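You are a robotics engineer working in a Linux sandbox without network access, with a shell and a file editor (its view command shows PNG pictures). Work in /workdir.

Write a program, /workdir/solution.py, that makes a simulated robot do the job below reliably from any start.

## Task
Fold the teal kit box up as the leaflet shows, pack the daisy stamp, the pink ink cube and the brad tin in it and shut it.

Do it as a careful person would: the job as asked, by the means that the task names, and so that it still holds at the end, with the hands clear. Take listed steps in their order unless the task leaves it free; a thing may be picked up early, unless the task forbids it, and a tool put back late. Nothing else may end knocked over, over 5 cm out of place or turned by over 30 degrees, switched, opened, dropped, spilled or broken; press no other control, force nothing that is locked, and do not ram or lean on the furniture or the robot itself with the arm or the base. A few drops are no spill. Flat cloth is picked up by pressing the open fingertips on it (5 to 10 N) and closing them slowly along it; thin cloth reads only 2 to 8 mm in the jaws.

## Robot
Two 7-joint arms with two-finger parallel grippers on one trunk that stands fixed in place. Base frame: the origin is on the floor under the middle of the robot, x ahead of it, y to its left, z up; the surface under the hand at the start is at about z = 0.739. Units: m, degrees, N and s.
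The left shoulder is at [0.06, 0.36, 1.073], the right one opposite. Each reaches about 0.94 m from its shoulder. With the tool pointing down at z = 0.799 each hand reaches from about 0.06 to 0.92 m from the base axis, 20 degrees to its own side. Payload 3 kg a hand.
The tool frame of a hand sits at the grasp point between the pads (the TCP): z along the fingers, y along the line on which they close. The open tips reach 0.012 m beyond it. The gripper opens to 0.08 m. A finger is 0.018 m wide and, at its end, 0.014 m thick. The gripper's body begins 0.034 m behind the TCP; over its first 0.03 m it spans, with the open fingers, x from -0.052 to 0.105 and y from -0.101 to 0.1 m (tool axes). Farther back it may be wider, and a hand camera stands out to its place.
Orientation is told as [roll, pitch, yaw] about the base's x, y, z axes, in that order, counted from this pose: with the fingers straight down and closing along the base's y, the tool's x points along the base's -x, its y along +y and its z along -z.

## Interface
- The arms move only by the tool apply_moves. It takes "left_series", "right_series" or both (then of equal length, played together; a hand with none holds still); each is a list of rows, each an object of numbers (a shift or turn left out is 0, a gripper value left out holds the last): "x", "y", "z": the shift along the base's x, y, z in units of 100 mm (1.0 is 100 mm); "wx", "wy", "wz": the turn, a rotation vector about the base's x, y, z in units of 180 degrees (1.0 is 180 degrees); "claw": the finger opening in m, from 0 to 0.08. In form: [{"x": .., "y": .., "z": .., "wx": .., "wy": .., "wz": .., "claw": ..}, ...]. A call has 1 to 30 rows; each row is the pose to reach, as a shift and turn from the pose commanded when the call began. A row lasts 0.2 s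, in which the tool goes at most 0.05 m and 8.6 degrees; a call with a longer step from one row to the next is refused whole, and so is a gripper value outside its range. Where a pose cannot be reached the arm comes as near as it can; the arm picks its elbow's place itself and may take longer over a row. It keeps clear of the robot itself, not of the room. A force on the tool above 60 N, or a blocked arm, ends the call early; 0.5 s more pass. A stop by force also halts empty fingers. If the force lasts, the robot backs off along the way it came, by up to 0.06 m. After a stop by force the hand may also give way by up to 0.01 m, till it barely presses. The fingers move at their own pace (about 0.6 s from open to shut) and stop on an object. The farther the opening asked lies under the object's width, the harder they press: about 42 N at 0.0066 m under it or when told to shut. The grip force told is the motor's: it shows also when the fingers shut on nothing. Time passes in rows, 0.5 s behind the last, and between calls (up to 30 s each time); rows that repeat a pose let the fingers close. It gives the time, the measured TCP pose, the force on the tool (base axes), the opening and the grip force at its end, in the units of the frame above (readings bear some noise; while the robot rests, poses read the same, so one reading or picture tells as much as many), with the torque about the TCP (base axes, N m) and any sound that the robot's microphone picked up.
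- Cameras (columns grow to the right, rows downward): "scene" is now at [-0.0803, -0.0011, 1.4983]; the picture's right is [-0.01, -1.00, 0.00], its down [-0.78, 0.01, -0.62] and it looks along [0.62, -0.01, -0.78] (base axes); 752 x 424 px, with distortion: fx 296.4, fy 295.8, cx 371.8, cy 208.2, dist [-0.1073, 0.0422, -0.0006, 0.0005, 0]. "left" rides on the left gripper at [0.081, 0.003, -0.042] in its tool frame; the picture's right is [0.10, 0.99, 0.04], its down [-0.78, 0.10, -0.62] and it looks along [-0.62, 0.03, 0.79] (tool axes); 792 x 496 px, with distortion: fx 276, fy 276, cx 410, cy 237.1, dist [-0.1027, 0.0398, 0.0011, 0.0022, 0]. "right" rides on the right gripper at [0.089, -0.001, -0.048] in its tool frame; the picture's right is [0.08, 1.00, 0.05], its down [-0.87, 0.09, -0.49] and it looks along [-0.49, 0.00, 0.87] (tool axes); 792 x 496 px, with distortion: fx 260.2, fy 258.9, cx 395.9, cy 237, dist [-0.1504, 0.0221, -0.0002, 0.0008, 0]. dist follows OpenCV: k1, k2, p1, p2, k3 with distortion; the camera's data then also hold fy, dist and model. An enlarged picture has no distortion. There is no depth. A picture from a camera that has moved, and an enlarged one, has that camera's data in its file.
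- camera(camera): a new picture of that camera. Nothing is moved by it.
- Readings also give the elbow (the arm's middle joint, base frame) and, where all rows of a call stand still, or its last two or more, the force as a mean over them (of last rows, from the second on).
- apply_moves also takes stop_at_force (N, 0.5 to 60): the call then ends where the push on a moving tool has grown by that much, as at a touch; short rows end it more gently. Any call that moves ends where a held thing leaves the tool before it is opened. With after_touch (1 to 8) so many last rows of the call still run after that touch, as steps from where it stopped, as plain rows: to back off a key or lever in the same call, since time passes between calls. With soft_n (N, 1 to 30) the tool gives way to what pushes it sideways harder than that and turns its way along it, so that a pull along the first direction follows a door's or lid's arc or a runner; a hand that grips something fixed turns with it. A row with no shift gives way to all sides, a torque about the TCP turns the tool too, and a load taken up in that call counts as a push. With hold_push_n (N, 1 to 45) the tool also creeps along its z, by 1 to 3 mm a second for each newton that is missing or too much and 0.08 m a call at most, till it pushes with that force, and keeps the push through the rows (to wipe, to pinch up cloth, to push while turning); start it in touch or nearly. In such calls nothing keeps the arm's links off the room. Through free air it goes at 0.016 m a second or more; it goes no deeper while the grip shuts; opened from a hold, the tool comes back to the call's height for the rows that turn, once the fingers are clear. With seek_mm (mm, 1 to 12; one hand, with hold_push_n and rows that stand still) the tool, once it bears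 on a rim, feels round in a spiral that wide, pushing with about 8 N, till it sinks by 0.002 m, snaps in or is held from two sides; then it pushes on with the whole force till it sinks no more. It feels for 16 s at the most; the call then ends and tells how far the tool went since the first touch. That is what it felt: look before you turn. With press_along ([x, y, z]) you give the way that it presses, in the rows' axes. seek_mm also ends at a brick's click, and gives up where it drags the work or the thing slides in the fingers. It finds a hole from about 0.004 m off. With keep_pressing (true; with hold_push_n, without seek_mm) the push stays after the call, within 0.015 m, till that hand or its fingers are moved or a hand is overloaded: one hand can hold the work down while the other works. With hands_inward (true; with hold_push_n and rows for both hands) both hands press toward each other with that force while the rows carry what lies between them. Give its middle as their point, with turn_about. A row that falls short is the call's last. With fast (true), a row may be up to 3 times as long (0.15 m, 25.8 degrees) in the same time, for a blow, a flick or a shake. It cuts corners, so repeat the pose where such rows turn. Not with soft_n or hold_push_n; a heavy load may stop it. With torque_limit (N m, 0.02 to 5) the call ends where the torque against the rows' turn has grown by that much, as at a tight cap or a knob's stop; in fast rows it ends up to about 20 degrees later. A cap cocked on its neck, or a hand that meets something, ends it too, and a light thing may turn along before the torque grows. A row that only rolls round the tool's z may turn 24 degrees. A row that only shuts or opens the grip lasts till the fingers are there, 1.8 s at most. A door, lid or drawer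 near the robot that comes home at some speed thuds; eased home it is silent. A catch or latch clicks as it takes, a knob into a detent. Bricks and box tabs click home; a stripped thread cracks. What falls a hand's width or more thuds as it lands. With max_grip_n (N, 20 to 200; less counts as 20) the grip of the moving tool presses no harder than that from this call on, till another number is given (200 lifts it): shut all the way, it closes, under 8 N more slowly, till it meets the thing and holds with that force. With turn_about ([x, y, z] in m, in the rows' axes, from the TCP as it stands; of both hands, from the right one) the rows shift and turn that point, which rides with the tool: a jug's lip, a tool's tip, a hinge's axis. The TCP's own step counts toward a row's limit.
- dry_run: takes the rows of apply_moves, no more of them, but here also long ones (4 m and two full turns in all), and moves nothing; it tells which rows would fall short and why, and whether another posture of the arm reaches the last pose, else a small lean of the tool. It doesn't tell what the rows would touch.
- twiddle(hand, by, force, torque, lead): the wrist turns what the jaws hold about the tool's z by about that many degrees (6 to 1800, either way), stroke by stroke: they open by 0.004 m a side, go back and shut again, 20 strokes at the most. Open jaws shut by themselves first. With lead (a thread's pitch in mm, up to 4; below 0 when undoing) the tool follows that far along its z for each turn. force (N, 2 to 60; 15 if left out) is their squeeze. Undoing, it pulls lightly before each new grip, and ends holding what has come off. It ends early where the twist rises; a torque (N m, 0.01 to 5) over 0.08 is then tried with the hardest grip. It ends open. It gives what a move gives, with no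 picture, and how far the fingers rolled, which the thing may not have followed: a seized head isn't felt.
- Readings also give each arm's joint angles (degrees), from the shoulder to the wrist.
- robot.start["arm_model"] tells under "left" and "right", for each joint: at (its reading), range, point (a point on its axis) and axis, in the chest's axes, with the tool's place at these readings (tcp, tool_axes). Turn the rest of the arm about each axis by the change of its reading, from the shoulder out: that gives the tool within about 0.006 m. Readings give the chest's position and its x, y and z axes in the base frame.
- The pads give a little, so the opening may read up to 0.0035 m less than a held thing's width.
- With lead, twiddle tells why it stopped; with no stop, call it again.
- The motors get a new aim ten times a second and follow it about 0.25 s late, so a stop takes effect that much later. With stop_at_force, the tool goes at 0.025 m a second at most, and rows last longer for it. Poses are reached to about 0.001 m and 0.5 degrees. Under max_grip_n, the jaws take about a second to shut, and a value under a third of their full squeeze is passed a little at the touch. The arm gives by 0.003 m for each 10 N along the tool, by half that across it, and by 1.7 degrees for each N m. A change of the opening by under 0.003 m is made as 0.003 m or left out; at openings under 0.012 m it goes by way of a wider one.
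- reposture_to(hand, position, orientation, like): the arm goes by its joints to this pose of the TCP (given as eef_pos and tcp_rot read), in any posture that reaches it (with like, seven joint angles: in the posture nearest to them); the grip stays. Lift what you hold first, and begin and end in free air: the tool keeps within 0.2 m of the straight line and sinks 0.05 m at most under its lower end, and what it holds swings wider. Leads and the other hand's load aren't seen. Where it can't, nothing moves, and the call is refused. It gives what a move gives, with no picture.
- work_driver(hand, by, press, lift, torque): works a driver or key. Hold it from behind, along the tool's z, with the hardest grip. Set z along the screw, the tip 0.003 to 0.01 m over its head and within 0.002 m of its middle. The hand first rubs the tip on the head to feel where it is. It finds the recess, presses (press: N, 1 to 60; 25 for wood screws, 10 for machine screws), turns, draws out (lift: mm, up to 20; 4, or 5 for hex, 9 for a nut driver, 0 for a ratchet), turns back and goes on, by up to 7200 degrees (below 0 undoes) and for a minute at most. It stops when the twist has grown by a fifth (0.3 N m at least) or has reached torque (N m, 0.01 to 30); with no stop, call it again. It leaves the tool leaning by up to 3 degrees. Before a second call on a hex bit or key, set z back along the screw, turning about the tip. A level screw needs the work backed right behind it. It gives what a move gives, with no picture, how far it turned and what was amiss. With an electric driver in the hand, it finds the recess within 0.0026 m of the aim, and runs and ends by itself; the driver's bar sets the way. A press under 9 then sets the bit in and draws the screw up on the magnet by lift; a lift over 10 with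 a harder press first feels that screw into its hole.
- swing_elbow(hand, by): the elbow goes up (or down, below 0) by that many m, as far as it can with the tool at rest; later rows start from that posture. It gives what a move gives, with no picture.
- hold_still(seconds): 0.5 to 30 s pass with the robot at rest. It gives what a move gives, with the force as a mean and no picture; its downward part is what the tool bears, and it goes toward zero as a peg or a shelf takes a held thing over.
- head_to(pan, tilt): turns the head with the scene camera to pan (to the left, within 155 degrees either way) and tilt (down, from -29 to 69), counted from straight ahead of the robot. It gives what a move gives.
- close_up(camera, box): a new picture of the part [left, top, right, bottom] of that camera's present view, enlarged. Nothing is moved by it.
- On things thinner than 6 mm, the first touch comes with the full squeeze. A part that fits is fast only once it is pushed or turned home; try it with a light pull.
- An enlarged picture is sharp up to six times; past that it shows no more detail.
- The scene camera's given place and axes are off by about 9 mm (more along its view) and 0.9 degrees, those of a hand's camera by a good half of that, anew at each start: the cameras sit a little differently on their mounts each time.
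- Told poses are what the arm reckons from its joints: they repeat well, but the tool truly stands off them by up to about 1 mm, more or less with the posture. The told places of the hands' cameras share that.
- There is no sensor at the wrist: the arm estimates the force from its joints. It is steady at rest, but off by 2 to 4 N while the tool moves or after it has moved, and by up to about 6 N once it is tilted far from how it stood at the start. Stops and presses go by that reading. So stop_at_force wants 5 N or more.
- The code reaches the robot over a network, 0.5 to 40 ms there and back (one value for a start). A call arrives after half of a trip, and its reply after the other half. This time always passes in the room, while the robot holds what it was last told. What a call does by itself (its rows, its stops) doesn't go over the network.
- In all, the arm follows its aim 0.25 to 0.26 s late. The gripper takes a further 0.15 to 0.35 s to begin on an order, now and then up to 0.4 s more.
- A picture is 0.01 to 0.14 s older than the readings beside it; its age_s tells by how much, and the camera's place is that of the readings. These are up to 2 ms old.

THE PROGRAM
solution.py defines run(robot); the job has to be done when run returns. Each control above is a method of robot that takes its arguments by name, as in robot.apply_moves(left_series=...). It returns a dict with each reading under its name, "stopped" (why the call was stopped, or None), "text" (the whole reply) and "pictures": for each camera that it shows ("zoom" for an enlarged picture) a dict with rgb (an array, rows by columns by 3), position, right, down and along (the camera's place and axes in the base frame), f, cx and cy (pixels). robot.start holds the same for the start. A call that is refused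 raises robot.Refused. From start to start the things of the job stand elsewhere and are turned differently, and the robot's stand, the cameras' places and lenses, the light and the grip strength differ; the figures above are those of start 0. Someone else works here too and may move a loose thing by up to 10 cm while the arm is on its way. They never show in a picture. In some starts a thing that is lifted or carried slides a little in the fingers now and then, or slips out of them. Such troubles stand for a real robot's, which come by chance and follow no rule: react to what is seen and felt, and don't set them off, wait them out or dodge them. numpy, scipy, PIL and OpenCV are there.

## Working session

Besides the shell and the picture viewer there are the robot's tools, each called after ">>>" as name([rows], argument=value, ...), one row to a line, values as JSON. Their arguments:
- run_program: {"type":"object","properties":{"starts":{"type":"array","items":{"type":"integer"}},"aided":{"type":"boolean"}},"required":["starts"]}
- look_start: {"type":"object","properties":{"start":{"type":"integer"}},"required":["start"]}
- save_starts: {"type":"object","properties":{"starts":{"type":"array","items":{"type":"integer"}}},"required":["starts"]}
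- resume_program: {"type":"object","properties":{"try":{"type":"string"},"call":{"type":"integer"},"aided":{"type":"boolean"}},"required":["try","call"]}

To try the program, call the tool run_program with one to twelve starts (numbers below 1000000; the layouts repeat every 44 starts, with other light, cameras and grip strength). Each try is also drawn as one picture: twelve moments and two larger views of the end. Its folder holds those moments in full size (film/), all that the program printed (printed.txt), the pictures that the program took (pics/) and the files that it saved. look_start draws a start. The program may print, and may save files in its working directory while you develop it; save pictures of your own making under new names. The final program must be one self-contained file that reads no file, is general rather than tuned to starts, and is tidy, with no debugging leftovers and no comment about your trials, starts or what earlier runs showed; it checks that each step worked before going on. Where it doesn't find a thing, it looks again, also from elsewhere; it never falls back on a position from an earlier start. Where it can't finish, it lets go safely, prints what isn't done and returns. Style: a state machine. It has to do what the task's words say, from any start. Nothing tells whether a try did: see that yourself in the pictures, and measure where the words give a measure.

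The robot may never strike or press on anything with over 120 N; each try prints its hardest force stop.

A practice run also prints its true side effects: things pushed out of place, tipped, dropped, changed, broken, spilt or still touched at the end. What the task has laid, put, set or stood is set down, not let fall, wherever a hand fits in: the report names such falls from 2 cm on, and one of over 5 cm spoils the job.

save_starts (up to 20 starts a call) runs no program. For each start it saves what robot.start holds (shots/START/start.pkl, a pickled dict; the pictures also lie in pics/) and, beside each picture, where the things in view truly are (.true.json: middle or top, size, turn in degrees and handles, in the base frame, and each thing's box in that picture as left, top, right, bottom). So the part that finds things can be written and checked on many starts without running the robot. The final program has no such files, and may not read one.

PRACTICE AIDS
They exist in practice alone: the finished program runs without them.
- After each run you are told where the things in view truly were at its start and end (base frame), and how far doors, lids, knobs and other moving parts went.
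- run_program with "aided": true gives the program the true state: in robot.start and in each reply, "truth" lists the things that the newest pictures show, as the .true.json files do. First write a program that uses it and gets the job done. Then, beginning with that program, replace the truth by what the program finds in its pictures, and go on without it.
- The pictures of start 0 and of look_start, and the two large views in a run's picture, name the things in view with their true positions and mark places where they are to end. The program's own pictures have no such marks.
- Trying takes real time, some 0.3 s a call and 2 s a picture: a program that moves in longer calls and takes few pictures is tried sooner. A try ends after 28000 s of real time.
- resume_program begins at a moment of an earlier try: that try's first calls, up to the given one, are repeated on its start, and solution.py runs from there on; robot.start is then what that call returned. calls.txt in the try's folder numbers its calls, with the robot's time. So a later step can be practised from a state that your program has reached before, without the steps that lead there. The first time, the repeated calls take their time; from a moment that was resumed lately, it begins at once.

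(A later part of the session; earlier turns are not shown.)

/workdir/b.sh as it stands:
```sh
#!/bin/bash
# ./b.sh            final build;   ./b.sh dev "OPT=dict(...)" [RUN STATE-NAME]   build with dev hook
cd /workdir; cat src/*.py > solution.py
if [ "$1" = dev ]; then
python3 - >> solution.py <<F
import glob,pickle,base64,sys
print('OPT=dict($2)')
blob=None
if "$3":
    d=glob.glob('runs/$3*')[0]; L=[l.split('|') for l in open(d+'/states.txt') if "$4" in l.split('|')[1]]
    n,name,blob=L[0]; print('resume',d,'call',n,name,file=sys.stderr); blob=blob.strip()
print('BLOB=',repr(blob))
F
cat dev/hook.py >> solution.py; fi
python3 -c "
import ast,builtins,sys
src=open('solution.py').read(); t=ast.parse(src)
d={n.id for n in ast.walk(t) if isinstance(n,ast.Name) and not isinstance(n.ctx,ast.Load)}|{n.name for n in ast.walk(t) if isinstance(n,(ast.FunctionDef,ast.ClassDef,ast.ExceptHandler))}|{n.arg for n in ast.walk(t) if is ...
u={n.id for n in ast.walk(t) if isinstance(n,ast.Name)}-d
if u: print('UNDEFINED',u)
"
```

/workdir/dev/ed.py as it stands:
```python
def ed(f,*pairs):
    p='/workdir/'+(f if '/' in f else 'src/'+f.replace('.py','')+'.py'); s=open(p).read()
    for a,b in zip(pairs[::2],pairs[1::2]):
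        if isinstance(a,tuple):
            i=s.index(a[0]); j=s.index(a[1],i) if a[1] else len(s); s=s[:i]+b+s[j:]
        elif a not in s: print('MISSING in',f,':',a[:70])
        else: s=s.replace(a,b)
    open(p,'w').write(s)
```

```bash
cd /workdir && export OMP_NUM_THREADS=1; grep -h " rel " runs/053*/log.txt | head -5; grep -c "==" runs/053*/log.txt | tr '\n' ' '; cat > /tmp/e.py <<'F'
from ed import ed
ed('h_job','"flap", 45, 104, ((-35, 205, 3)','"flap", 48, 104, ((-40, 205, 3)')
F
cd dev && PYTHONPATH=. python3 /tmp/e.py && cd .. && ./b.sh dev "cheat=0"; python3 -c "
import random; random.seed(5)
print([n+44*random.randint(10,20000) for n in (9,23,25,26,27,28,29,30,34,35,38,39)])"
```

```text
551   pink ink cube (476,-63,752) -90.0 t0 rel (1,-68,-76)
533   daisy stamp (528,-135,758) 90.0 t0 rel (52,-107,-67)
521   daisy stamp (528,-148,760) 2.0 t0 rel (53,-106,-68)
521   pink ink cube (477,-149,761) 1.0 t0 rel (2,-107,-67)
521   brad tin (423,-149,759) -140.0 t0 rel (-52,-107,-69)
runs/053_start0/log.txt:17 runs/053_start12/log.txt:17 runs/053_start13/log.txt:16 runs/053_start15/log.txt:17 runs/053_start16/log.txt:17 runs/053_start18/log.txt:16 runs/053_start2/log.txt:16 runs/053_start23/log.txt:7 runs/053_start3/log.txt:17 runs/053_start48/log.txt:17 runs/053_start8/log.txt:16 runs/053_start9/log.txt:7 [368729, 517375, 764657, 42266, 671775, 359508, 75225, 226586, 163670, 536483, 676758, 355955]
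```

>>> run_program(starts=[368729,517375,764657,42266,671775,359508,75225,226586,163670,536483,676758,355955], aided=true)

```text
start 368729: the program ran to its end; ended at 475 s after 305 calls; force stops 0; side effects: none; picture: runs/054_start368729/film.png
truly, at the start (base frame, m): teal kit box middle [0.539, -0.224, 0.734], turned 132.0 degrees; daisy stamp middle [0.525, 0.204, 0.748], turned 70.0 degrees; teal kit box inside top [0.538, -0.225, 0.735], turned 132.0 degrees; pink ink cube middle [0.56, 0.135, 0.749], turned 106.0 degrees; brad tin middle [0.55, 0.072, 0.748], turned -51.0 degrees; kit goods board middle [0.545, 0.131, 0.735], turned 4.0 degrees; teal kit box back wall middle [0.467, -0.288, 0.734], turned to -0.0 degrees (shut 90.0, open 0.0); teal kit box right back ear middle [0.394, -0.205, 0.734], turned to 0.0 degrees (shut 90.0, open 0.0); teal kit box right side middle [0.465, -0.141, 0.734], turned to 0.0 degrees (shut 90.0, open 0.0); teal kit box lid middle [0.4, -0.349, 0.734], turned to 0.0 degrees (shut 90.0, open 0.0); teal kit box left back ear middle [0.542, -0.371, 0.734], turned to 0.0 degrees (shut 90.0, open 0.0); teal kit box left side middle [0.613, -0.307, 0.734], turned to -0.0 degrees (shut 90.0, open 0.0); teal kit box front wall middle [0.611, -0.16, 0.734], turned to -0.0 degrees (shut 90.0, open 0.0); teal kit box right lid wing middle [0.33, -0.276, 0.734], turned to 0.0 degrees (shut 90.0, open 0.0); teal kit box right front ear middle [0.537, -0.076, 0.734], turned to -0.0 degrees (shut 90.0, open 0.0); teal kit box wall top middle [0.631, -0.141, 0.734], turned to -0.0 degrees (shut 90.0, open 0.0)
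truly, at the end (base frame, m): teal kit box middle [0.436, -0.121, 0.734], turned -105.0 degrees; daisy stamp middle [0.525, 0.204, 0.748], turned 70.0 degrees; teal kit box inside top [0.438, -0.121, 0.736], turned -105.0 degrees; pink ink cube middle [0.56, 0.135, 0.749], turned 106.0 degrees; brad tin middle [0.55, 0.072, 0.748], turned -51.0 degrees; teal kit box right front ear middle [0.318, -0.184, 0.758], turned to -1.2 degrees (shut 90.0, open 0.0); teal kit box right side middle [0.412, -0.209, 0.758], turned to 79.3 degrees (shut 90.0, open 0.0); teal kit box front wall middle [0.343, -0.096, 0.734], turned to 0.3 degrees (shut 90.0, open 0.0); teal kit box wall top middle [0.316, -0.089, 0.734], turned to 0.1 degrees (shut 90.0, open 0.0); teal kit box inner wall middle [0.29, -0.081, 0.734], turned to -0.0 degrees (shut 90.0, open 0.0); teal kit box left front ear middle [0.385, -0.044, 0.763], turned to 86.9 degrees (shut 90.0, open 0.0); teal kit box right back ear middle [0.505, -0.234, 0.758], turned to -0.2 degrees (shut 90.0, open 0.0); teal kit box left lid wing middle [0.646, -0.074, 0.734], turned to -0.0 degrees (shut 90.0, open 0.0); teal kit box left back ear middle [0.519, -0.078, 0.762], turned to 87.6 degrees (shut 90.0, open 0.0); teal kit box left side middle [0.459, -0.034, 0.758], turned to 81.2 degrees (shut 90.0, open 0.0); teal kit box back wall middle [0.529, -0.146, 0.734], turned to -0.0 degrees (shut 90.0, open 0.0)
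truly, parts that move: teal kit box back wall turns from 90 (shut) to 0 (open) degrees: -0 at the start, -2.1 to 1.4 on the way, -0 at the end; teal kit box right back ear turns from 90 (shut) to 0 (open) degrees: 0 at the start, -2 to 0 on the way, -0.2 at the end; teal kit box right side turns from 90 (shut) to 0 (open) degrees: 0 at the start, 0 to 135.3 on the way, 79.3 at the end; teal kit box lid turns from 90 (shut) to 0 (open) degrees: 0 at the start, 0 to 1.5 on the way, 0 at the end; teal kit box left back ear turns from 90 (shut) to 0 (open) degrees: 0 at the start, -5 to 147.7 on the way, 87.6 at the end; teal kit box left side turns from 90 (shut) to 0 (open) degrees: -0 at the start, -0 to 137 on the way, 81.2 at the end; teal kit box front wall turns from 90 (shut) to 0 (open) degrees: -0 at the start, -0 to 1 on the way, 0.3 at the end; teal kit box right lid wing turns from 90 (shut) to 0 (open) degrees: 0 at the start, 0 to 0.6 on the way, -0 at the end
Setback in the state act: a pose was out of reach
Setback in the state act: a pose was out of reach
Setback in the state act: a pose was out of reach
Setback in the state act: a pose was out of reach
Setback in the state let go: a pose was out of reach
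Setback in the state let go: a pose was out of reach
Setback in the state let go: a pose was out of reach
Setback in the state let go: a pose was out of reach
Setback in the state let go: a pose was out of reach
Setback in the state let go: a pose was out of reach
Setback in the state let go: a pose was out of reach
Setback in the state let go: a pose was out of reach
Setback in the state let go: a pose was out of reach
Setback in the state let go: a pose was out of reach
Setback in the state let go: a pose was out of reach
Setback in the state let go: a pose was out of reach
Setback in the state let go: a pose was out of reach
Setback in the state let go: a pose was out of reach
Setback in the state let go: a pose was out of reach
Setback in the state let go: a pose was out of reach
Setback in the state let go: a pose was out of reach
Setback in the state let go: a pose was out of reach
Setback in the state let go: a pose was out of reach
Setback in the state let go: a pose was out of reach
Setback in the state let go: a pose was out of reach
Setback in the state stand back: a pose was out of reach
Not done: turn the right ears in, lift the front edge, lock the front wall, raise the back wall, fold the left wing, fold the right wing, fold the flap, pack the daisy stamp, pack the pink ink cube, pack the brad tin, shut the lid.

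start 517375: the program ran to its end; ended at 1059 s after 583 calls; force stops 0; side effects: none; picture: runs/054_start517375/film.png
truly, at the start (base frame, m): teal kit box middle [0.552, -0.218, 0.747], turned 148.0 degrees; daisy stamp middle [0.462, 0.007, 0.761], turned -42.0 degrees; teal kit box inside top [0.551, -0.219, 0.748], turned 148.0 degrees; pink ink cube middle [0.421, 0.066, 0.761], turned -37.0 degrees; brad tin middle [0.359, 0.089, 0.761], turned -108.0 degrees; teal kit box back wall middle [0.502, -0.3, 0.747], turned to -0.0 degrees (shut 90.0, open 0.0); teal kit box lid middle [0.454, -0.378, 0.747], turned to 0.0 degrees (shut 90.0, open 0.0); teal kit box left back ear middle [0.597, -0.358, 0.747], turned to 0.0 degrees (shut 90.0, open 0.0); teal kit box left lid wing middle [0.538, -0.433, 0.747], turned to 0.0 degrees (shut 90.0, open 0.0); teal kit box right back ear middle [0.408, -0.241, 0.747], turned to 0.0 degrees (shut 90.0, open 0.0); teal kit box right lid wing middle [0.367, -0.327, 0.747], turned to 0.0 degrees (shut 90.0, open 0.0); teal kit box lid flap middle [0.409, -0.451, 0.747], turned to 0.0 degrees (shut 90.0, open 0.0); teal kit box left side middle [0.647, -0.276, 0.747], turned to -0.0 degrees (shut 90.0, open 0.0); kit goods board middle [0.424, 0.047, 0.748], turned -127.0 degrees; teal kit box right side middle [0.458, -0.16, 0.747], turned to 0.0 degrees (shut 90.0, open 0.0); teal kit box front wall middle [0.603, -0.136, 0.747], turned to -0.0 degrees (shut 90.0, open 0.0)
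truly, at the end (base frame, m): teal kit box middle [0.463, -0.173, 0.747], turned 179.0 degrees; teal kit box back wall middle [0.462, -0.245, 0.772], turned to 87.4 degrees (shut 90.0, open 0.0); teal kit box lid middle [0.463, -0.18, 0.795], turned to 93.1 degrees (shut 90.0, open 0.0); teal kit box left lid wing middle [0.545, -0.179, 0.777], turned to 89.3 degrees (shut 90.0, open 0.0); teal kit box left side middle [0.55, -0.174, 0.772], turned to 89.4 degrees (shut 90.0, open 0.0); teal kit box right lid wing middle [0.381, -0.175, 0.777], turned to 88.6 degrees (shut 90.0, open 0.0); teal kit box right side middle [0.377, -0.171, 0.772], turned to 89.4 degrees (shut 90.0, open 0.0); teal kit box wall top middle [0.465, -0.104, 0.796], turned to 91.1 degrees (shut 90.0, open 0.0); teal kit box lid flap middle [0.465, -0.112, 0.775], turned to 86.6 degrees (shut 90.0, open 0.0); teal kit box inner wall middle [0.465, -0.108, 0.772], turned to 88.1 degrees (shut 90.0, open 0.0); teal kit box front wall middle [0.465, -0.101, 0.772], turned to 89.4 degrees (shut 90.0, open 0.0); teal kit box right front ear middle [0.407, -0.103, 0.772], turned to 89.6 degrees (shut 90.0, open 0.0)
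truly, parts that move: teal kit box back wall turns from 90 (shut) to 0 (open) degrees: -0 at the start, -1.4 to 90.5 on the way, 87.4 at the end; teal kit box lid turns from 90 (shut) to 0 (open) degrees: 0 at the start, -0.8 to 93.1 on the way, 93.1 at the end; teal kit box left back ear turns from 90 (shut) to 0 (open) degrees: 0 at the start, -2.3 to 147.4 on the way, 89.4 at the end; teal kit box left lid wing turns from 90 (shut) to 0 (open) degrees: 0 at the start, 0 to 151.5 on the way, 89.3 at the end; teal kit box right back ear turns from 90 (shut) to 0 (open) degrees: 0 at the start, -5.5 to 146.2 on the way, 89.4 at the end; teal kit box right lid wing turns from 90 (shut) to 0 (open) degrees: 0 at the start, 0 to 150.2 on the way, 88.6 at the end; teal kit box lid flap turns from 90 (shut) to 0 (open) degrees: 0 at the start, 0 to 107.8 on the way, 86.6 at the end; teal kit box left side turns from 90 (shut) to 0 (open) degrees: -0 at the start, -0 to 135.6 on the way, 89.4 at the end
The box is folded, packed and shut.

start 764657: the program ran to its end; ended at 998 s after 546 calls; force stops 0; side effects: none; picture: runs/054_start764657/film.png
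truly, at the start (base frame, m): teal kit box middle [0.447, -0.078, 0.746], turned -58.0 degrees; daisy stamp middle [0.388, 0.201, 0.761], turned -45.0 degrees; teal kit box inside top [0.448, -0.077, 0.748], turned -58.0 degrees; pink ink cube middle [0.456, 0.215, 0.761], turned -47.0 degrees; brad tin middle [0.527, 0.259, 0.761], turned 102.0 degrees; kit goods board middle [0.47, 0.232, 0.748], turned 124.0 degrees; teal kit box left lid wing middle [0.556, 0.108, 0.746], turned to 0.0 degrees (shut 90.0, open 0.0); teal kit box right back ear middle [0.586, -0.122, 0.746], turned to 0.0 degrees (shut 90.0, open 0.0); teal kit box right lid wing middle [0.661, -0.063, 0.746], turned to 0.0 degrees (shut 90.0, open 0.0); teal kit box back wall middle [0.529, -0.027, 0.746], turned to -0.0 degrees (shut 90.0, open 0.0); teal kit box right side middle [0.505, -0.172, 0.746], turned to -0.0 degrees (shut 90.0, open 0.0); teal kit box lid middle [0.606, 0.021, 0.746], turned to 0.0 degrees (shut 90.0, open 0.0); teal kit box left back ear middle [0.47, 0.067, 0.746], turned to 0.0 degrees (shut 90.0, open 0.0); teal kit box lid flap middle [0.68, 0.066, 0.746], turned to 0.0 degrees (shut 90.0, open 0.0); teal kit box right front ear middle [0.422, -0.223, 0.746], turned to -0.0 degrees (shut 90.0, open 0.0); teal kit box front wall middle [0.365, -0.128, 0.746], turned to -0.0 degrees (shut 90.0, open 0.0)
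truly, at the end (base frame, m): teal kit box middle [0.477, -0.076, 0.746], turned -180.0 degrees; kit goods board middle [0.47, 0.232, 0.748], turned 124.0 degrees; teal kit box back wall middle [0.477, -0.149, 0.771], turned to 87.4 degrees (shut 90.0, open 0.0); teal kit box lid middle [0.477, -0.083, 0.795], turned to 93.1 degrees (shut 90.0, open 0.0)
truly, parts that move: teal kit box left lid wing turns from 90 (shut) to 0 (open) degrees: 0 at the start, 0 to 150.1 on the way, 88.3 at the end; teal kit box right back ear turns from 90 (shut) to 0 (open) degrees: 0 at the start, -2.4 to 147.2 on the way, 89.4 at the end; teal kit box right lid wing turns from 90 (shut) to 0 (open) degrees: 0 at the start, 0 to 148.3 on the way, 87.9 at the end; teal kit box back wall turns from 90 (shut) to 0 (open) degrees: -0 at the start, -1.8 to 90.5 on the way, 87.4 at the end; teal kit box right side turns from 90 (shut) to 0 (open) degrees: -0 at the start, -0 to 135.6 on the way, 89.3 at the end; teal kit box lid turns from 90 (shut) to 0 (open) degrees: 0 at the start, -0.7 to 93.1 on the way, 93.1 at the end; teal kit box left back ear turns from 90 (shut) to 0 (open) degrees: 0 at the start, -4.4 to 145.7 on the way, 89.4 at the end; teal kit box lid flap turns from 90 (shut) to 0 (open) degrees: 0 at the start, 0 to 102.9 on the way, 86.6 at the end
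The box is folded, packed and shut.

start 42266: the program ran to its end; ended at 1036 s after 567 calls; force stops 0; side effects: none; picture: runs/054_start42266/film.png
truly, at the start (base frame, m): teal kit box middle [0.556, -0.122, 0.751], turned -168.0 degrees; daisy stamp middle [0.621, 0.224, 0.765], turned 56.0 degrees; teal kit box inside top [0.557, -0.124, 0.752], turned -168.0 degrees; pink ink cube middle [0.551, 0.177, 0.765], turned -6.0 degrees; brad tin middle [0.501, 0.111, 0.764], turned 32.0 degrees; teal kit box lid middle [0.595, -0.306, 0.751], turned to 0.0 degrees (shut 90.0, open 0.0); teal kit box back wall middle [0.576, -0.216, 0.751], turned to -0.0 degrees (shut 90.0, open 0.0); kit goods board middle [0.563, 0.183, 0.752], turned -35.0 degrees; teal kit box left lid wing middle [0.694, -0.288, 0.751], turned to 0.0 degrees (shut 90.0, open 0.0); teal kit box left back ear middle [0.685, -0.193, 0.751], turned to 0.0 degrees (shut 90.0, open 0.0); teal kit box lid flap middle [0.612, -0.39, 0.751], turned to 0.0 degrees (shut 90.0, open 0.0); teal kit box right lid wing middle [0.497, -0.329, 0.751], turned to 0.0 degrees (shut 90.0, open 0.0); teal kit box right back ear middle [0.467, -0.239, 0.751], turned to 0.0 degrees (shut 90.0, open 0.0); teal kit box left side middle [0.665, -0.099, 0.751], turned to -0.0 degrees (shut 90.0, open 0.0); teal kit box right side middle [0.448, -0.145, 0.751], turned to 0.0 degrees (shut 90.0, open 0.0); teal kit box front wall middle [0.537, -0.028, 0.751], turned to -0.0 degrees (shut 90.0, open 0.0)
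truly, at the end (base frame, m): teal kit box middle [0.476, -0.077, 0.751], turned -180.0 degrees; kit goods board middle [0.563, 0.183, 0.752], turned -35.0 degrees; teal kit box back wall middle [0.477, -0.15, 0.775], turned to 87.4 degrees (shut 90.0, open 0.0); teal kit box right back ear middle [0.417, -0.146, 0.775], turned to 89.4 degrees (shut 90.0, open 0.0); teal kit box lid middle [0.476, -0.084, 0.799], turned to 93.3 degrees (shut 90.0, open 0.0)
truly, parts that move: teal kit box lid turns from 90 (shut) to 0 (open) degrees: 0 at the start, -0.3 to 93.3 on the way, 93.3 at the end; teal kit box back wall turns from 90 (shut) to 0 (open) degrees: -0 at the start, -5.5 to 90.5 on the way, 87.4 at the end; teal kit box left lid wing turns from 90 (shut) to 0 (open) degrees: 0 at the start, 0 to 152.3 on the way, 89.5 at the end; teal kit box left back ear turns from 90 (shut) to 0 (open) degrees: 0 at the start, -3.4 to 147.4 on the way, 89.4 at the end; teal kit box lid flap turns from 90 (shut) to 0 (open) degrees: 0 at the start, 0 to 103.6 on the way, 86.4 at the end; teal kit box right lid wing turns from 90 (shut) to 0 (open) degrees: 0 at the start, 0 to 149.7 on the way, 88.1 at the end; teal kit box right back ear turns from 90 (shut) to 0 (open) degrees: 0 at the start, -3.7 to 148.1 on the way, 89.4 at the end; teal kit box left side turns from 90 (shut) to 0 (open) degrees: -0 at the start, -0 to 136.2 on the way, 89.4 at the end
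The box is folded, packed and shut.

start 671775: the program ran to its end; ended at 1040 s after 588 calls; force stops 0; side effects: none; picture: runs/054_start671775/film.png
truly, at the start (base frame, m): teal kit box middle [0.574, -0.098, 0.745], turned 159.0 degrees; daisy stamp middle [0.62, 0.142, 0.759], turned -71.0 degrees; teal kit box inside top [0.573, -0.1, 0.747], turned 159.0 degrees; pink ink cube middle [0.531, 0.166, 0.76], turned -176.0 degrees; brad tin middle [0.449, 0.194, 0.759], turned -49.0 degrees; teal kit box left back ear middle [0.644, -0.227, 0.745], turned to 0.0 degrees (shut 90.0, open 0.0); teal kit box left lid wing middle [0.601, -0.312, 0.745], turned to 0.0 degrees (shut 90.0, open 0.0); kit goods board middle [0.539, 0.183, 0.747], turned -106.0 degrees; teal kit box back wall middle [0.54, -0.188, 0.745], turned to -0.0 degrees (shut 90.0, open 0.0); teal kit box left side middle [0.678, -0.137, 0.745], turned to -0.0 degrees (shut 90.0, open 0.0); teal kit box lid middle [0.508, -0.274, 0.745], turned to 0.0 degrees (shut 90.0, open 0.0); teal kit box lid flap middle [0.478, -0.354, 0.745], turned to 0.0 degrees (shut 90.0, open 0.0); kit box leaflet middle [0.929, -0.166, 0.876], turned -81.0 degrees; teal kit box left front ear middle [0.712, -0.046, 0.745], turned to -0.0 degrees (shut 90.0, open 0.0); teal kit box right lid wing middle [0.413, -0.241, 0.745], turned to 0.0 degrees (shut 90.0, open 0.0); teal kit box inner wall middle [0.627, 0.044, 0.745], turned to -0.0 degrees (shut 90.0, open 0.0)
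truly, at the end (base frame, m): teal kit box middle [0.475, -0.074, 0.745], turned -180.0 degrees; kit goods board middle [0.539, 0.183, 0.747], turned -106.0 degrees; teal kit box back wall middle [0.475, -0.147, 0.77], turned to 87.4 degrees (shut 90.0, open 0.0); teal kit box lid middle [0.475, -0.081, 0.793], turned to 93.2 degrees (shut 90.0, open 0.0)
truly, parts that move: teal kit box left back ear turns from 90 (shut) to 0 (open) degrees: 0 at the start, -7.3 to 145.4 on the way, 89.4 at the end; teal kit box left lid wing turns from 90 (shut) to 0 (open) degrees: 0 at the start, 0 to 151.9 on the way, 89 at the end; teal kit box back wall turns from 90 (shut) to 0 (open) degrees: -0 at the start, -0.1 to 90.5 on the way, 87.4 at the end; teal kit box left side turns from 90 (shut) to 0 (open) degrees: -0 at the start, -0 to 138.1 on the way, 89.3 at the end; teal kit box lid turns from 90 (shut) to 0 (open) degrees: 0 at the start, -0.2 to 93.2 on the way, 93.2 at the end; teal kit box lid flap turns from 90 (shut) to 0 (open) degrees: 0 at the start, 0 to 107.6 on the way, 86.4 at the end; teal kit box left front ear turns from 90 (shut) to 0 (open) degrees: -0 at the start, -7.3 to 145.2 on the way, 89.6 at the end; teal kit box right lid wing turns from 90 (shut) to 0 (open) degrees: 0 at the start, 0 to 149.1 on the way, 88.1 at the end
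The box is folded, packed and shut.

start 359508: the program ran to its end; ended at 524 s after 304 calls; force stops 0; side effects: none; picture: runs/054_start359508/film.png
truly, at the start (base frame, m): teal kit box middle [0.455, -0.224, 0.737], turned 171.0 degrees; daisy stamp middle [0.558, 0.027, 0.751], turned -110.0 degrees; teal kit box inside top [0.454, -0.225, 0.738], turned 171.0 degrees; pink ink cube middle [0.488, 0.035, 0.751], turned -86.0 degrees; brad tin middle [0.387, 0.086, 0.75], turned -87.0 degrees; teal kit box left back ear middle [0.549, -0.336, 0.737], turned to 0.0 degrees (shut 90.0, open 0.0); teal kit box left lid wing middle [0.524, -0.428, 0.737], turned to 0.0 degrees (shut 90.0, open 0.0); teal kit box back wall middle [0.439, -0.319, 0.737], turned to -0.0 degrees (shut 90.0, open 0.0); teal kit box lid middle [0.425, -0.409, 0.737], turned to 0.0 degrees (shut 90.0, open 0.0); teal kit box left side middle [0.564, -0.241, 0.737], turned to -0.0 degrees (shut 90.0, open 0.0); teal kit box lid flap middle [0.411, -0.494, 0.737], turned to 0.0 degrees (shut 90.0, open 0.0); kit goods board middle [0.475, 0.04, 0.738], turned -115.0 degrees; teal kit box right lid wing middle [0.325, -0.396, 0.737], turned to 0.0 degrees (shut 90.0, open 0.0); teal kit box right back ear middle [0.33, -0.301, 0.737], turned to 0.0 degrees (shut 90.0, open 0.0); teal kit box left front ear middle [0.58, -0.145, 0.737], turned to -0.0 degrees (shut 90.0, open 0.0); teal kit box right side middle [0.345, -0.206, 0.737], turned to 0.0 degrees (shut 90.0, open 0.0)
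truly, at the end (base frame, m): teal kit box middle [0.434, -0.196, 0.737], turned -87.0 degrees; daisy stamp middle [0.558, 0.027, 0.751], turned -110.0 degrees; teal kit box inside top [0.436, -0.196, 0.739], turned -87.0 degrees; pink ink cube middle [0.488, 0.035, 0.751], turned -86.0 degrees; brad tin middle [0.387, 0.086, 0.75], turned -87.0 degrees; teal kit box right side middle [0.44, -0.286, 0.761], turned to 80.7 degrees (shut 90.0, open 0.0); teal kit box right back ear middle [0.535, -0.28, 0.761], turned to -0.6 degrees (shut 90.0, open 0.0); teal kit box right front ear middle [0.343, -0.292, 0.761], turned to -0.8 degrees (shut 90.0, open 0.0); teal kit box right lid wing middle [0.63, -0.285, 0.737], turned to 0.0 degrees (shut 90.0, open 0.0); teal kit box back wall middle [0.53, -0.19, 0.737], turned to -0.0 degrees (shut 90.0, open 0.0); teal kit box front wall middle [0.338, -0.201, 0.737], turned to 0.3 degrees (shut 90.0, open 0.0); teal kit box left back ear middle [0.501, -0.128, 0.766], turned to 85.1 degrees (shut 90.0, open 0.0); teal kit box wall top middle [0.31, -0.203, 0.737], turned to 0.1 degrees (shut 90.0, open 0.0); teal kit box lid middle [0.621, -0.184, 0.737], turned to 0.0 degrees (shut 90.0, open 0.0); teal kit box left front ear middle [0.361, -0.138, 0.766], turned to 86.0 degrees (shut 90.0, open 0.0); teal kit box inner wall middle [0.283, -0.205, 0.737], turned to 0.0 degrees (shut 90.0, open 0.0)
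truly, parts that move: teal kit box left back ear turns from 90 (shut) to 0 (open) degrees: 0 at the start, -3.3 to 145.9 on the way, 85.1 at the end; teal kit box left lid wing turns from 90 (shut) to 0 (open) degrees: 0 at the start, 0 to 0 on the way, -0 at the end; teal kit box back wall turns from 90 (shut) to 0 (open) degrees: -0 at the start, -1.1 to 0.1 on the way, -0 at the end; teal kit box lid turns from 90 (shut) to 0 (open) degrees: 0 at the start, 0 to 0.9 on the way, 0 at the end; teal kit box left side turns from 90 (shut) to 0 (open) degrees: -0 at the start, -0 to 136.1 on the way, 80.2 at the end; teal kit box lid flap turns from 90 (shut) to 0 (open) degrees: 0 at the start, 0 to 0 on the way, 0 at the end; teal kit box right lid wing turns from 90 (shut) to 0 (open) degrees: 0 at the start, 0 to 0.1 on the way, 0 at the end; teal kit box right back ear turns from 90 (shut) to 0 (open) degrees: 0 at the start, -5.4 to 0.1 on the way, -0.6 at the end
Setback in the state act: a pose was out of reach
Setback in the state act: a pose was out of reach
Setback in the state act: a pose was out of reach
Setback in the state act: a pose was out of reach
Setback in the state act: a pose was out of reach
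Setback in the state act: a pose was out of reach
Not done: turn the right ears in, lift the front edge, lock the front wall, raise the back wall, fold the left wing, fold the right wing, fold the flap, pack the daisy stamp, pack the pink ink cube, pack the brad tin, shut the lid.

start 75225: the program ran to its end; ended at 990 s after 549 calls; force stops 0; side effects: none; picture: runs/054_start75225/film.png
truly, at the start (base frame, m): teal kit box middle [0.413, -0.197, 0.74], turned -95.0 degrees; daisy stamp middle [0.336, 0.088, 0.754], turned 68.0 degrees; teal kit box inside top [0.415, -0.197, 0.741], turned -95.0 degrees; pink ink cube middle [0.393, 0.123, 0.754], turned -119.0 degrees; brad tin middle [0.488, 0.104, 0.754], turned -167.0 degrees; teal kit box back wall middle [0.509, -0.205, 0.74], turned to -0.0 degrees (shut 90.0, open 0.0); teal kit box right back ear middle [0.498, -0.316, 0.74], turned to 0.0 degrees (shut 90.0, open 0.0); teal kit box right side middle [0.403, -0.307, 0.74], turned to 0.0 degrees (shut 90.0, open 0.0); teal kit box lid middle [0.6, -0.214, 0.74], turned to -0.0 degrees (shut 90.0, open 0.0); teal kit box left back ear middle [0.519, -0.095, 0.74], turned to 0.0 degrees (shut 90.0, open 0.0); teal kit box left side middle [0.423, -0.086, 0.74], turned to 0.0 degrees (shut 90.0, open 0.0); teal kit box right lid wing middle [0.594, -0.314, 0.74], turned to 0.0 degrees (shut 90.0, open 0.0); kit goods board middle [0.398, 0.104, 0.741], turned 90.0 degrees; teal kit box front wall middle [0.317, -0.188, 0.74], turned to -0.0 degrees (shut 90.0, open 0.0); teal kit box left lid wing middle [0.612, -0.114, 0.74], turned to 0.0 degrees (shut 90.0, open 0.0); teal kit box right front ear middle [0.306,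 -0.298, 0.74], turned to -0.0 degrees (shut 90.0, open 0.0)
truly, at the end (base frame, m): teal kit box middle [0.475, -0.075, 0.74], turned 180.0 degrees; teal kit box back wall middle [0.475, -0.148, 0.765], turned to 87.4 degrees (shut 90.0, open 0.0); teal kit box lid middle [0.475, -0.082, 0.788], turned to 93.0 degrees (shut 90.0, open 0.0)
truly, parts that move: teal kit box back wall turns from 90 (shut) to 0 (open) degrees: -0 at the start, -1.7 to 90.5 on the way, 87.4 at the end; teal kit box right back ear turns from 90 (shut) to 0 (open) degrees: 0 at the start, -5.5 to 145.3 on the way, 89.5 at the end; teal kit box right side turns from 90 (shut) to 0 (open) degrees: 0 at the start, 0 to 137.2 on the way, 89.3 at the end; teal kit box lid turns from 90 (shut) to 0 (open) degrees: -0 at the start, -0.4 to 93 on the way, 93 at the end; teal kit box left back ear turns from 90 (shut) to 0 (open) degrees: 0 at the start, -1.7 to 146.8 on the way, 89.5 at the end; teal kit box left side turns from 90 (shut) to 0 (open) degrees: 0 at the start, 0 to 135.2 on the way, 89.3 at the end; teal kit box right lid wing turns from 90 (shut) to 0 (open) degrees: 0 at the start, 0 to 149.6 on the way, 88.5 at the end; teal kit box front wall turns from 90 (shut) to 0 (open) degrees: -0 at the start, -1.2 to 90.6 on the way, 89.4 at the end
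The box is folded, packed and shut.

start 226586: the program ran to its end; ended at 1013 s after 555 calls; force stops 0; side effects: none; picture: runs/054_start226586/film.png
truly, at the start (base frame, m): teal kit box middle [0.496, -0.241, 0.75], turned -79.0 degrees; daisy stamp middle [0.504, 0.04, 0.764], turned 59.0 degrees; teal kit box inside top [0.497, -0.24, 0.751], turned -79.0 degrees; pink ink cube middle [0.574, 0.072, 0.764], turned -11.0 degrees; brad tin middle [0.636, 0.017, 0.764], turned 130.0 degrees; teal kit box right side middle [0.517, -0.35, 0.75], turned to 0.0 degrees (shut 90.0, open 0.0); teal kit box right front ear middle [0.422, -0.369, 0.75], turned to -0.0 degrees (shut 90.0, open 0.0); teal kit box right back ear middle [0.611, -0.331, 0.75], turned to 0.0 degrees (shut 90.0, open 0.0); teal kit box front wall middle [0.401, -0.26, 0.75], turned to -0.0 degrees (shut 90.0, open 0.0); teal kit box back wall middle [0.59, -0.222, 0.75], turned to -0.0 degrees (shut 90.0, open 0.0); teal kit box wall top middle [0.374, -0.265, 0.75], turned to -0.0 degrees (shut 90.0, open 0.0); teal kit box inner wall middle [0.347, -0.27, 0.75], turned to 0.0 degrees (shut 90.0, open 0.0); teal kit box right lid wing middle [0.702, -0.302, 0.75], turned to 0.0 degrees (shut 90.0, open 0.0); teal kit box left side middle [0.474, -0.132, 0.75], turned to 0.0 degrees (shut 90.0, open 0.0); kit goods board middle [0.581, 0.044, 0.751], turned 82.0 degrees; teal kit box lid middle [0.679, -0.204, 0.75], turned to 0.0 degrees (shut 90.0, open 0.0)
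truly, at the end (base frame, m): teal kit box middle [0.477, -0.121, 0.75], turned 180.0 degrees; teal kit box back wall middle [0.476, -0.194, 0.775], turned to 87.4 degrees (shut 90.0, open 0.0); teal kit box lid middle [0.477, -0.128, 0.798], turned to 93.2 degrees (shut 90.0, open 0.0); teal kit box left lid wing middle [0.559, -0.125, 0.78], turned to 88.2 degrees (shut 90.0, open 0.0); teal kit box right lid wing middle [0.394, -0.125, 0.78], turned to 88.1 degrees (shut 90.0, open 0.0); teal kit box left side middle [0.563, -0.121, 0.775], turned to 89.3 degrees (shut 90.0, open 0.0); teal kit box right side middle [0.39, -0.121, 0.775], turned to 89.3 degrees (shut 90.0, open 0.0)
truly, parts that move: teal kit box right side turns from 90 (shut) to 0 (open) degrees: 0 at the start, 0 to 137.1 on the way, 89.3 at the end; teal kit box right front ear turns from 90 (shut) to 0 (open) degrees: -0 at the start, -5.3 to 146.2 on the way, 89.6 at the end; teal kit box right back ear turns from 90 (shut) to 0 (open) degrees: 0 at the start, -5.3 to 146.7 on the way, 89.4 at the end; teal kit box front wall turns from 90 (shut) to 0 (open) degrees: -0 at the start, -1 to 90.5 on the way, 89.4 at the end; teal kit box back wall turns from 90 (shut) to 0 (open) degrees: -0 at the start, -1.2 to 90.5 on the way, 87.4 at the end; teal kit box wall top turns from 90 (shut) to 0 (open) degrees: -0 at the start, -0 to 98.2 on the way, 91 at the end; teal kit box inner wall turns from 90 (shut) to 0 (open) degrees: 0 at the start, -1.5 to 107.5 on the way, 88.2 at the end; teal kit box right lid wing turns from 90 (shut) to 0 (open) degrees: 0 at the start, 0 to 149.9 on the way, 88.1 at the end
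The box is folded, packed and shut.

start 163670: the program ran to its end; ended at 1034 s after 562 calls; force stops 0; side effects: none; picture: runs/054_start163670/film.png
truly, at the start (base frame, m): teal kit box middle [0.533, -0.119, 0.751], turned 178.0 degrees; daisy stamp middle [0.407, 0.123, 0.765], turned -128.0 degrees; teal kit box inside top [0.533, -0.12, 0.753], turned 178.0 degrees; pink ink cube middle [0.482, 0.132, 0.765], turned 78.0 degrees; brad tin middle [0.546, 0.188, 0.765], turned -52.0 degrees; kit goods board middle [0.487, 0.148, 0.752], turned 114.0 degrees; teal kit box back wall middle [0.53, -0.215, 0.751], turned to -0.0 degrees (shut 90.0, open 0.0); teal kit box left side middle [0.644, -0.122, 0.751], turned to -0.0 degrees (shut 90.0, open 0.0); teal kit box front wall middle [0.536, -0.022, 0.751], turned to -0.0 degrees (shut 90.0, open 0.0); teal kit box left back ear middle [0.641, -0.217, 0.751], turned to 0.0 degrees (shut 90.0, open 0.0); teal kit box right side middle [0.422, -0.115, 0.751], turned to 0.0 degrees (shut 90.0, open 0.0); teal kit box wall top middle [0.536, 0.005, 0.751], turned to -0.0 degrees (shut 90.0, open 0.0); teal kit box right back ear middle [0.419, -0.211, 0.751], turned to 0.0 degrees (shut 90.0, open 0.0); teal kit box left front ear middle [0.647, -0.024, 0.751], turned to -0.0 degrees (shut 90.0, open 0.0); teal kit box inner wall middle [0.537, 0.033, 0.751], turned to -0.0 degrees (shut 90.0, open 0.0); teal kit box right front ear middle [0.425, -0.018, 0.751], turned to -0.0 degrees (shut 90.0, open 0.0)
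truly, at the end (base frame, m): teal kit box middle [0.477, -0.076, 0.751], turned -180.0 degrees; teal kit box back wall middle [0.477, -0.149, 0.776], turned to 87.5 degrees (shut 90.0, open 0.0); kit goods board middle [0.487, 0.148, 0.752], turned 114.0 degrees; teal kit box lid middle [0.477, -0.083, 0.799], turned to 93.4 degrees (shut 90.0, open 0.0)
truly, parts that move: teal kit box back wall turns from 90 (shut) to 0 (open) degrees: -0 at the start, -1.7 to 90.5 on the way, 87.5 at the end; teal kit box left side turns from 90 (shut) to 0 (open) degrees: -0 at the start, -0 to 135.7 on the way, 89.4 at the end; teal kit box front wall turns from 90 (shut) to 0 (open) degrees: -0 at the start, -0.1 to 90.6 on the way, 89.4 at the end; teal kit box left back ear turns from 90 (shut) to 0 (open) degrees: 0 at the start, -2.5 to 147 on the way, 89.4 at the end; teal kit box right side turns from 90 (shut) to 0 (open) degrees: 0 at the start, 0 to 137.7 on the way, 89.4 at the end; teal kit box wall top turns from 90 (shut) to 0 (open) degrees: -0 at the start, -0 to 98.3 on the way, 91.9 at the end; teal kit box right back ear turns from 90 (shut) to 0 (open) degrees: 0 at the start, -6.5 to 149.8 on the way, 89.4 at the end; teal kit box left front ear turns from 90 (shut) to 0 (open) degrees: -0 at the start, -2.5 to 147.3 on the way, 89.6 at the end
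The box is folded, packed and shut.

start 536483: the program ran to its end; ended at 1033 s after 572 calls; force stops 0; side effects: none; picture: runs/054_start536483/film.png
truly, at the start (base frame, m): teal kit box middle [0.596, -0.132, 0.751], turned -167.0 degrees; daisy stamp middle [0.433, 0.1, 0.765], turned -39.0 degrees; teal kit box inside top [0.596, -0.134, 0.752], turned -167.0 degrees; pink ink cube middle [0.439, 0.197, 0.766], turned -37.0 degrees; brad tin middle [0.473, 0.27, 0.765], turned 76.0 degrees; kit goods board middle [0.454, 0.184, 0.752], turned 162.0 degrees; teal kit box right back ear middle [0.51, -0.251, 0.751], turned to 0.0 degrees (shut 90.0, open 0.0); teal kit box back wall middle [0.618, -0.226, 0.751], turned to -0.0 degrees (shut 90.0, open 0.0); teal kit box right lid wing middle [0.542, -0.341, 0.751], turned to 0.0 degrees (shut 90.0, open 0.0); teal kit box lid middle [0.639, -0.314, 0.751], turned to 0.0 degrees (shut 90.0, open 0.0); teal kit box right side middle [0.488, -0.158, 0.751], turned to 0.0 degrees (shut 90.0, open 0.0); teal kit box inner wall middle [0.561, 0.015, 0.751], turned to -0.0 degrees (shut 90.0, open 0.0); teal kit box lid flap middle [0.659, -0.399, 0.751], turned to 0.0 degrees (shut 90.0, open 0.0); teal kit box left lid wing middle [0.737, -0.294, 0.751], turned to 0.0 degrees (shut 90.0, open 0.0); teal kit box left back ear middle [0.726, -0.2, 0.751], turned to 0.0 degrees (shut 90.0, open 0.0); teal kit box wall top middle [0.567, -0.011, 0.751], turned to -0.0 degrees (shut 90.0, open 0.0)
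truly, at the end (base frame, m): teal kit box middle [0.477, -0.076, 0.751], turned -180.0 degrees; kit goods board middle [0.454, 0.183, 0.752], turned 162.0 degrees; teal kit box back wall middle [0.478, -0.149, 0.775], turned to 87.4 degrees (shut 90.0, open 0.0); teal kit box lid middle [0.477, -0.083, 0.799], turned to 92.9 degrees (shut 90.0, open 0.0)
truly, parts that move: teal kit box right back ear turns from 90 (shut) to 0 (open) degrees: 0 at the start, -4.3 to 146.6 on the way, 89.5 at the end; teal kit box back wall turns from 90 (shut) to 0 (open) degrees: -0 at the start, -2 to 90.5 on the way, 87.4 at the end; teal kit box right lid wing turns from 90 (shut) to 0 (open) degrees: 0 at the start, 0 to 149.9 on the way, 88.4 at the end; teal kit box lid turns from 90 (shut) to 0 (open) degrees: 0 at the start, -0.9 to 92.9 on the way, 92.9 at the end; teal kit box right side turns from 90 (shut) to 0 (open) degrees: 0 at the start, 0 to 136.6 on the way, 89.3 at the end; teal kit box inner wall turns from 90 (shut) to 0 (open) degrees: -0 at the start, -1.6 to 107.4 on the way, 92.8 at the end; teal kit box lid flap turns from 90 (shut) to 0 (open) degrees: 0 at the start, 0 to 102.2 on the way, 86.8 at the end; teal kit box left lid wing turns from 90 (shut) to 0 (open) degrees: 0 at the start, 0 to 150.2 on the way, 88.4 at the end
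The box is folded, packed and shut.

start 676758: the program ran to its end; ended at 1027 s after 572 calls; force stops 0; side effects: none; picture: runs/054_start676758/film.png
truly, at the start (base frame, m): teal kit box middle [0.435, -0.191, 0.745], turned -76.0 degrees; daisy stamp middle [0.548, 0.082, 0.759], turned -108.0 degrees; teal kit box inside top [0.437, -0.19, 0.747], turned -76.0 degrees; pink ink cube middle [0.519, 0.148, 0.759], turned 127.0 degrees; brad tin middle [0.499, 0.202, 0.759], turned -102.0 degrees; teal kit box right back ear middle [0.554, -0.276, 0.745], turned to 0.0 degrees (shut 90.0, open 0.0); teal kit box back wall middle [0.529, -0.168, 0.745], turned to -0.0 degrees (shut 90.0, open 0.0); teal kit box right side middle [0.461, -0.299, 0.745], turned to -0.0 degrees (shut 90.0, open 0.0); teal kit box right lid wing middle [0.644, -0.244, 0.745], turned to 0.0 degrees (shut 90.0, open 0.0); teal kit box lid middle [0.617, -0.147, 0.745], turned to 0.0 degrees (shut 90.0, open 0.0); teal kit box right front ear middle [0.367, -0.322, 0.745], turned to -0.0 degrees (shut 90.0, open 0.0); teal kit box front wall middle [0.342, -0.213, 0.745], turned to -0.0 degrees (shut 90.0, open 0.0); teal kit box left back ear middle [0.502, -0.06, 0.745], turned to 0.0 degrees (shut 90.0, open 0.0); teal kit box left side middle [0.409, -0.083, 0.745], turned to -0.0 degrees (shut 90.0, open 0.0); kit goods board middle [0.538, 0.147, 0.747], turned -152.0 degrees; teal kit box wall top middle [0.315, -0.22, 0.745], turned to -0.0 degrees (shut 90.0, open 0.0)
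truly, at the end (base frame, m): teal kit box middle [0.476, -0.106, 0.745], turned -180.0 degrees; teal kit box back wall middle [0.476, -0.179, 0.77], turned to 87.4 degrees (shut 90.0, open 0.0); teal kit box lid middle [0.476, -0.113, 0.793], turned to 93.2 degrees (shut 90.0, open 0.0); kit goods board middle [0.538, 0.147, 0.747], turned -152.0 degrees; teal kit box left lid wing middle [0.558, -0.11, 0.775], turned to 88.3 degrees (shut 90.0, open 0.0); teal kit box right lid wing middle [0.393, -0.11, 0.775], turned to 88.2 degrees (shut 90.0, open 0.0); teal kit box left side middle [0.563, -0.106, 0.77], turned to 89.3 degrees (shut 90.0, open 0.0); teal kit box right side middle [0.389, -0.106, 0.77], turned to 89.3 degrees (shut 90.0, open 0.0)
truly, parts that move: teal kit box right back ear turns from 90 (shut) to 0 (open) degrees: 0 at the start, -4.9 to 147.5 on the way, 89.5 at the end; teal kit box back wall turns from 90 (shut) to 0 (open) degrees: -0 at the start, -1.4 to 90.5 on the way, 87.4 at the end; teal kit box right side turns from 90 (shut) to 0 (open) degrees: -0 at the start, -0 to 136.9 on the way, 89.3 at the end; teal kit box right lid wing turns from 90 (shut) to 0 (open) degrees: 0 at the start, 0 to 149.4 on the way, 88.2 at the end; teal kit box lid turns from 90 (shut) to 0 (open) degrees: 0 at the start, -0.7 to 93.2 on the way, 93.2 at the end; teal kit box right front ear turns from 90 (shut) to 0 (open) degrees: -0 at the start, -4.9 to 146 on the way, 89.6 at the end; teal kit box front wall turns from 90 (shut) to 0 (open) degrees: -0 at the start, -1.2 to 90.6 on the way, 89.4 at the end; teal kit box left back ear turns from 90 (shut) to 0 (open) degrees: 0 at the start, -2.2 to 147 on the way, 89.5 at the end
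Setback in the state act: the pink ink cube slipped out of the fingers
The box is folded, packed and shut.

start 355955: the program ran to its end; ended at 1027 s after 566 calls; force stops 0; side effects: none; picture: runs/054_start355955/film.png
truly, at the start (base frame, m): teal kit box middle [0.417, -0.126, 0.747], turned -176.0 degrees; daisy stamp middle [0.508, 0.198, 0.761], turned 34.0 degrees; teal kit box inside top [0.417, -0.127, 0.749], turned -176.0 degrees; pink ink cube middle [0.564, 0.146, 0.761], turned 177.0 degrees; brad tin middle [0.608, 0.09, 0.761], turned -152.0 degrees; kit goods board middle [0.558, 0.152, 0.749], turned 56.0 degrees; teal kit box left back ear middle [0.534, -0.213, 0.747], turned to 0.0 degrees (shut 90.0, open 0.0); teal kit box left side middle [0.527, -0.118, 0.747], turned to -0.0 degrees (shut 90.0, open 0.0); teal kit box left lid wing middle [0.531, -0.308, 0.747], turned to 0.0 degrees (shut 90.0, open 0.0); teal kit box back wall middle [0.424, -0.222, 0.747], turned to -0.0 degrees (shut 90.0, open 0.0); teal kit box left front ear middle [0.52, -0.02, 0.747], turned to -0.0 degrees (shut 90.0, open 0.0); teal kit box inner wall middle [0.405, 0.025, 0.747], turned to -0.0 degrees (shut 90.0, open 0.0); teal kit box lid middle [0.43, -0.312, 0.747], turned to 0.0 degrees (shut 90.0, open 0.0); teal kit box front wall middle [0.41, -0.03, 0.747], turned to -0.0 degrees (shut 90.0, open 0.0); teal kit box wall top middle [0.407, -0.002, 0.747], turned to -0.0 degrees (shut 90.0, open 0.0); teal kit box right back ear middle [0.313, -0.229, 0.747], turned to 0.0 degrees (shut 90.0, open 0.0)
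truly, at the end (base frame, m): teal kit box middle [0.475, -0.073, 0.747], turned 180.0 degrees; teal kit box back wall middle [0.474, -0.146, 0.772], turned to 87.4 degrees (shut 90.0, open 0.0); kit goods board middle [0.558, 0.152, 0.749], turned 56.0 degrees; teal kit box lid middle [0.474, -0.081, 0.796], turned to 93.1 degrees (shut 90.0, open 0.0)
truly, parts that move: teal kit box left back ear turns from 90 (shut) to 0 (open) degrees: 0 at the start, -3 to 147.2 on the way, 89.4 at the end; teal kit box left side turns from 90 (shut) to 0 (open) degrees: -0 at the start, -0 to 135.9 on the way, 89.3 at the end; teal kit box left lid wing turns from 90 (shut) to 0 (open) degrees: 0 at the start, 0 to 150.2 on the way, 88.5 at the end; teal kit box back wall turns from 90 (shut) to 0 (open) degrees: -0 at the start, -1.1 to 90.5 on the way, 87.4 at the end; teal kit box left front ear turns from 90 (shut) to 0 (open) degrees: -0 at the start, -3 to 146.9 on the way, 89.6 at the end; teal kit box inner wall turns from 90 (shut) to 0 (open) degrees: -0 at the start, -1.5 to 107.7 on the way, 88 at the end; teal kit box lid turns from 90 (shut) to 0 (open) degrees: 0 at the start, -0.2 to 93.1 on the way, 93.1 at the end; teal kit box front wall turns from 90 (shut) to 0 (open) degrees: -0 at the start, -1.2 to 90.6 on the way, 89.4 at the end
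The box is folded, packed and shut.
```

```bash
cd /workdir && cp -r src bak/src054; for s in 368729 359508; do d=runs/054_start$s; grep -h "short" $d/trace.txt | sed 's/out of reach, approached as far as the arm can//' | cut -c1-200 | head -7; done; d=runs/054_start368729; n=$(grep SETBACK $d/log.txt | head -1 | cut -c2-4); awk -v n=$n '$1>=n-3&&$1<=n+1' $d/joints.txt | sed 's/\.[0-9]*//g'; d=runs/054_start359508; n=$(grep SETBACK $d/log.txt | head -1 | cut -c2-4); awk -v n=$n '$1>=n-3&&$1<=n+1' $d/joints.txt | sed 's/\.[0-9]*//g'
```

```text
208 turn_e:1251  R(108.6,-73.5,122.4)F(2,-0,2)g36 |  box(0,3,0)  ["right hand : row 4 (row 4: the arm would meet the robot's body; short by 0.017 m and 0.0 degrees)"]
225 turn_e:1251  R(111.2,-72.8,122.0)F(2,2,2)g36 |    ["right hand : row 4 (row 4: the arm would meet the robot's body; short by 0.017 m and 0.0 degrees)"]
242 turn_e:1251  R(110.6,-74.6,120.3)F(2,1,1)g36 |  box(0,2,0)  ["right hand : row 4 (row 4: the arm would meet the robot's body; short by 0.014 m and 0.0 degrees)"]
259 turn_e:1251  R(111.0,-75.4,119.7)F(2,0,1)g36 |    ["right hand : row 4 (row 4: the arm would meet the robot's body; short by 0.013 m and 0.0 degrees)"]
260   R(112.3,-75.2,133.7)F(2,-1,-1)g36 |    ["right hand : row 3 (row 3: the arm would meet the robot's body; short by 0.007 m and 0.0 degrees)"]
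263   R(112.3,-75.1,133.7)F(3,-1,-1)g36 |    ["right hand : row 1 (row 1: the arm would meet the robot's body; short by 0.007 m and 0.0 degrees)"]
264   R(112.3,-75.1,133.7)F(3,-1,-1)g36 |    ["right hand : row 1 (row 1: the arm would meet the robot's body; short by 0.007 m and 0.0 degrees)"]
206 turn_e:1251  R(112.7,-94.7,111.1)F(0,-2,2)g36 |    ["right hand : row 5 (row 5: the arm would meet the robot's body; short by 0.033 m and 0.0 degrees)"]
223 turn_e:1251  R(114.0,-95.8,110.1)F(-1,-2,2)g36 |    ["right hand : row 5 (row 5: the arm would meet the robot's body; short by 0.032 m and 0.0 degrees)"]
240 turn_e:1251  R(113.5,-95.9,110.1)F(0,1,2)g36 |    ["right hand : row 5 (row 5: the arm would meet the robot's body; short by 0.032 m and 0.0 degrees)"]
257 turn_e:1251  R(113.2,-97.4,109.0)F(-1,-1,1)g36 |    ["right hand : row 5 (row 5: the arm would meet the robot's body; short by 0.03 m and 0.0 degrees)"]
274 turn_e:1251  R(113.0,-97.5,109.0)F(-0,-1,0)g36 |    ["right hand : row 5 (row 5: the arm would meet the robot's body; short by 0.03 m and 0.0 degrees)"]
291 turn_e:1251  R(113.9,-95.8,109.7)F(-0,-1,2)g36 |    ["right hand : row 5 (row 5: the arm would meet the robot's body; short by 0.032 m and 0.0 degrees)"]
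205 [4, 66, 39, 81, -30, 40, -59] [-122, 31, 106, 143, -38, 53, -77] 
206 [5, 66, 38, 80, -30, 40, -59] [-122, 31, 106, 143, -38, 53, -77] 
207 [5, 66, 38, 80, -30, 40, -59] [-103, 45, 109, 158, -48, 45, -116] [-102, 46, 108, 158, -49, 46, -116]
208 [5, 66, 38, 80, -30, 40, -59] [-100, 19, 108, 173, -45, 11, -112] 
209 [5, 66, 38, 80, -30, 40, -59] [-112, 38, 118, 173, -49, 31, -109] 
203 [6, 60, 35, 89, -33, 30, -35] [-120, 34, 102, 139, -41, 56, -79] 
204 [7, 61, 35, 89, -32, 30, -35] [-120, 34, 102, 139, -41, 56, -79] 
205 [7, 61, 35, 89, -32, 30, -35] [-119, 51, 109, 157, -47, 56, -151] [-120, 49, 110, 158, -45, 55, -153]
206 [7, 61, 35, 89, -32, 30, -35] [-119, 23, 106, 173, -41, 20, -154] 
207 [7, 61, 35, 89, -32, 30, -35] [-132, 39, 119, 173, -42, 38, -152] 
```

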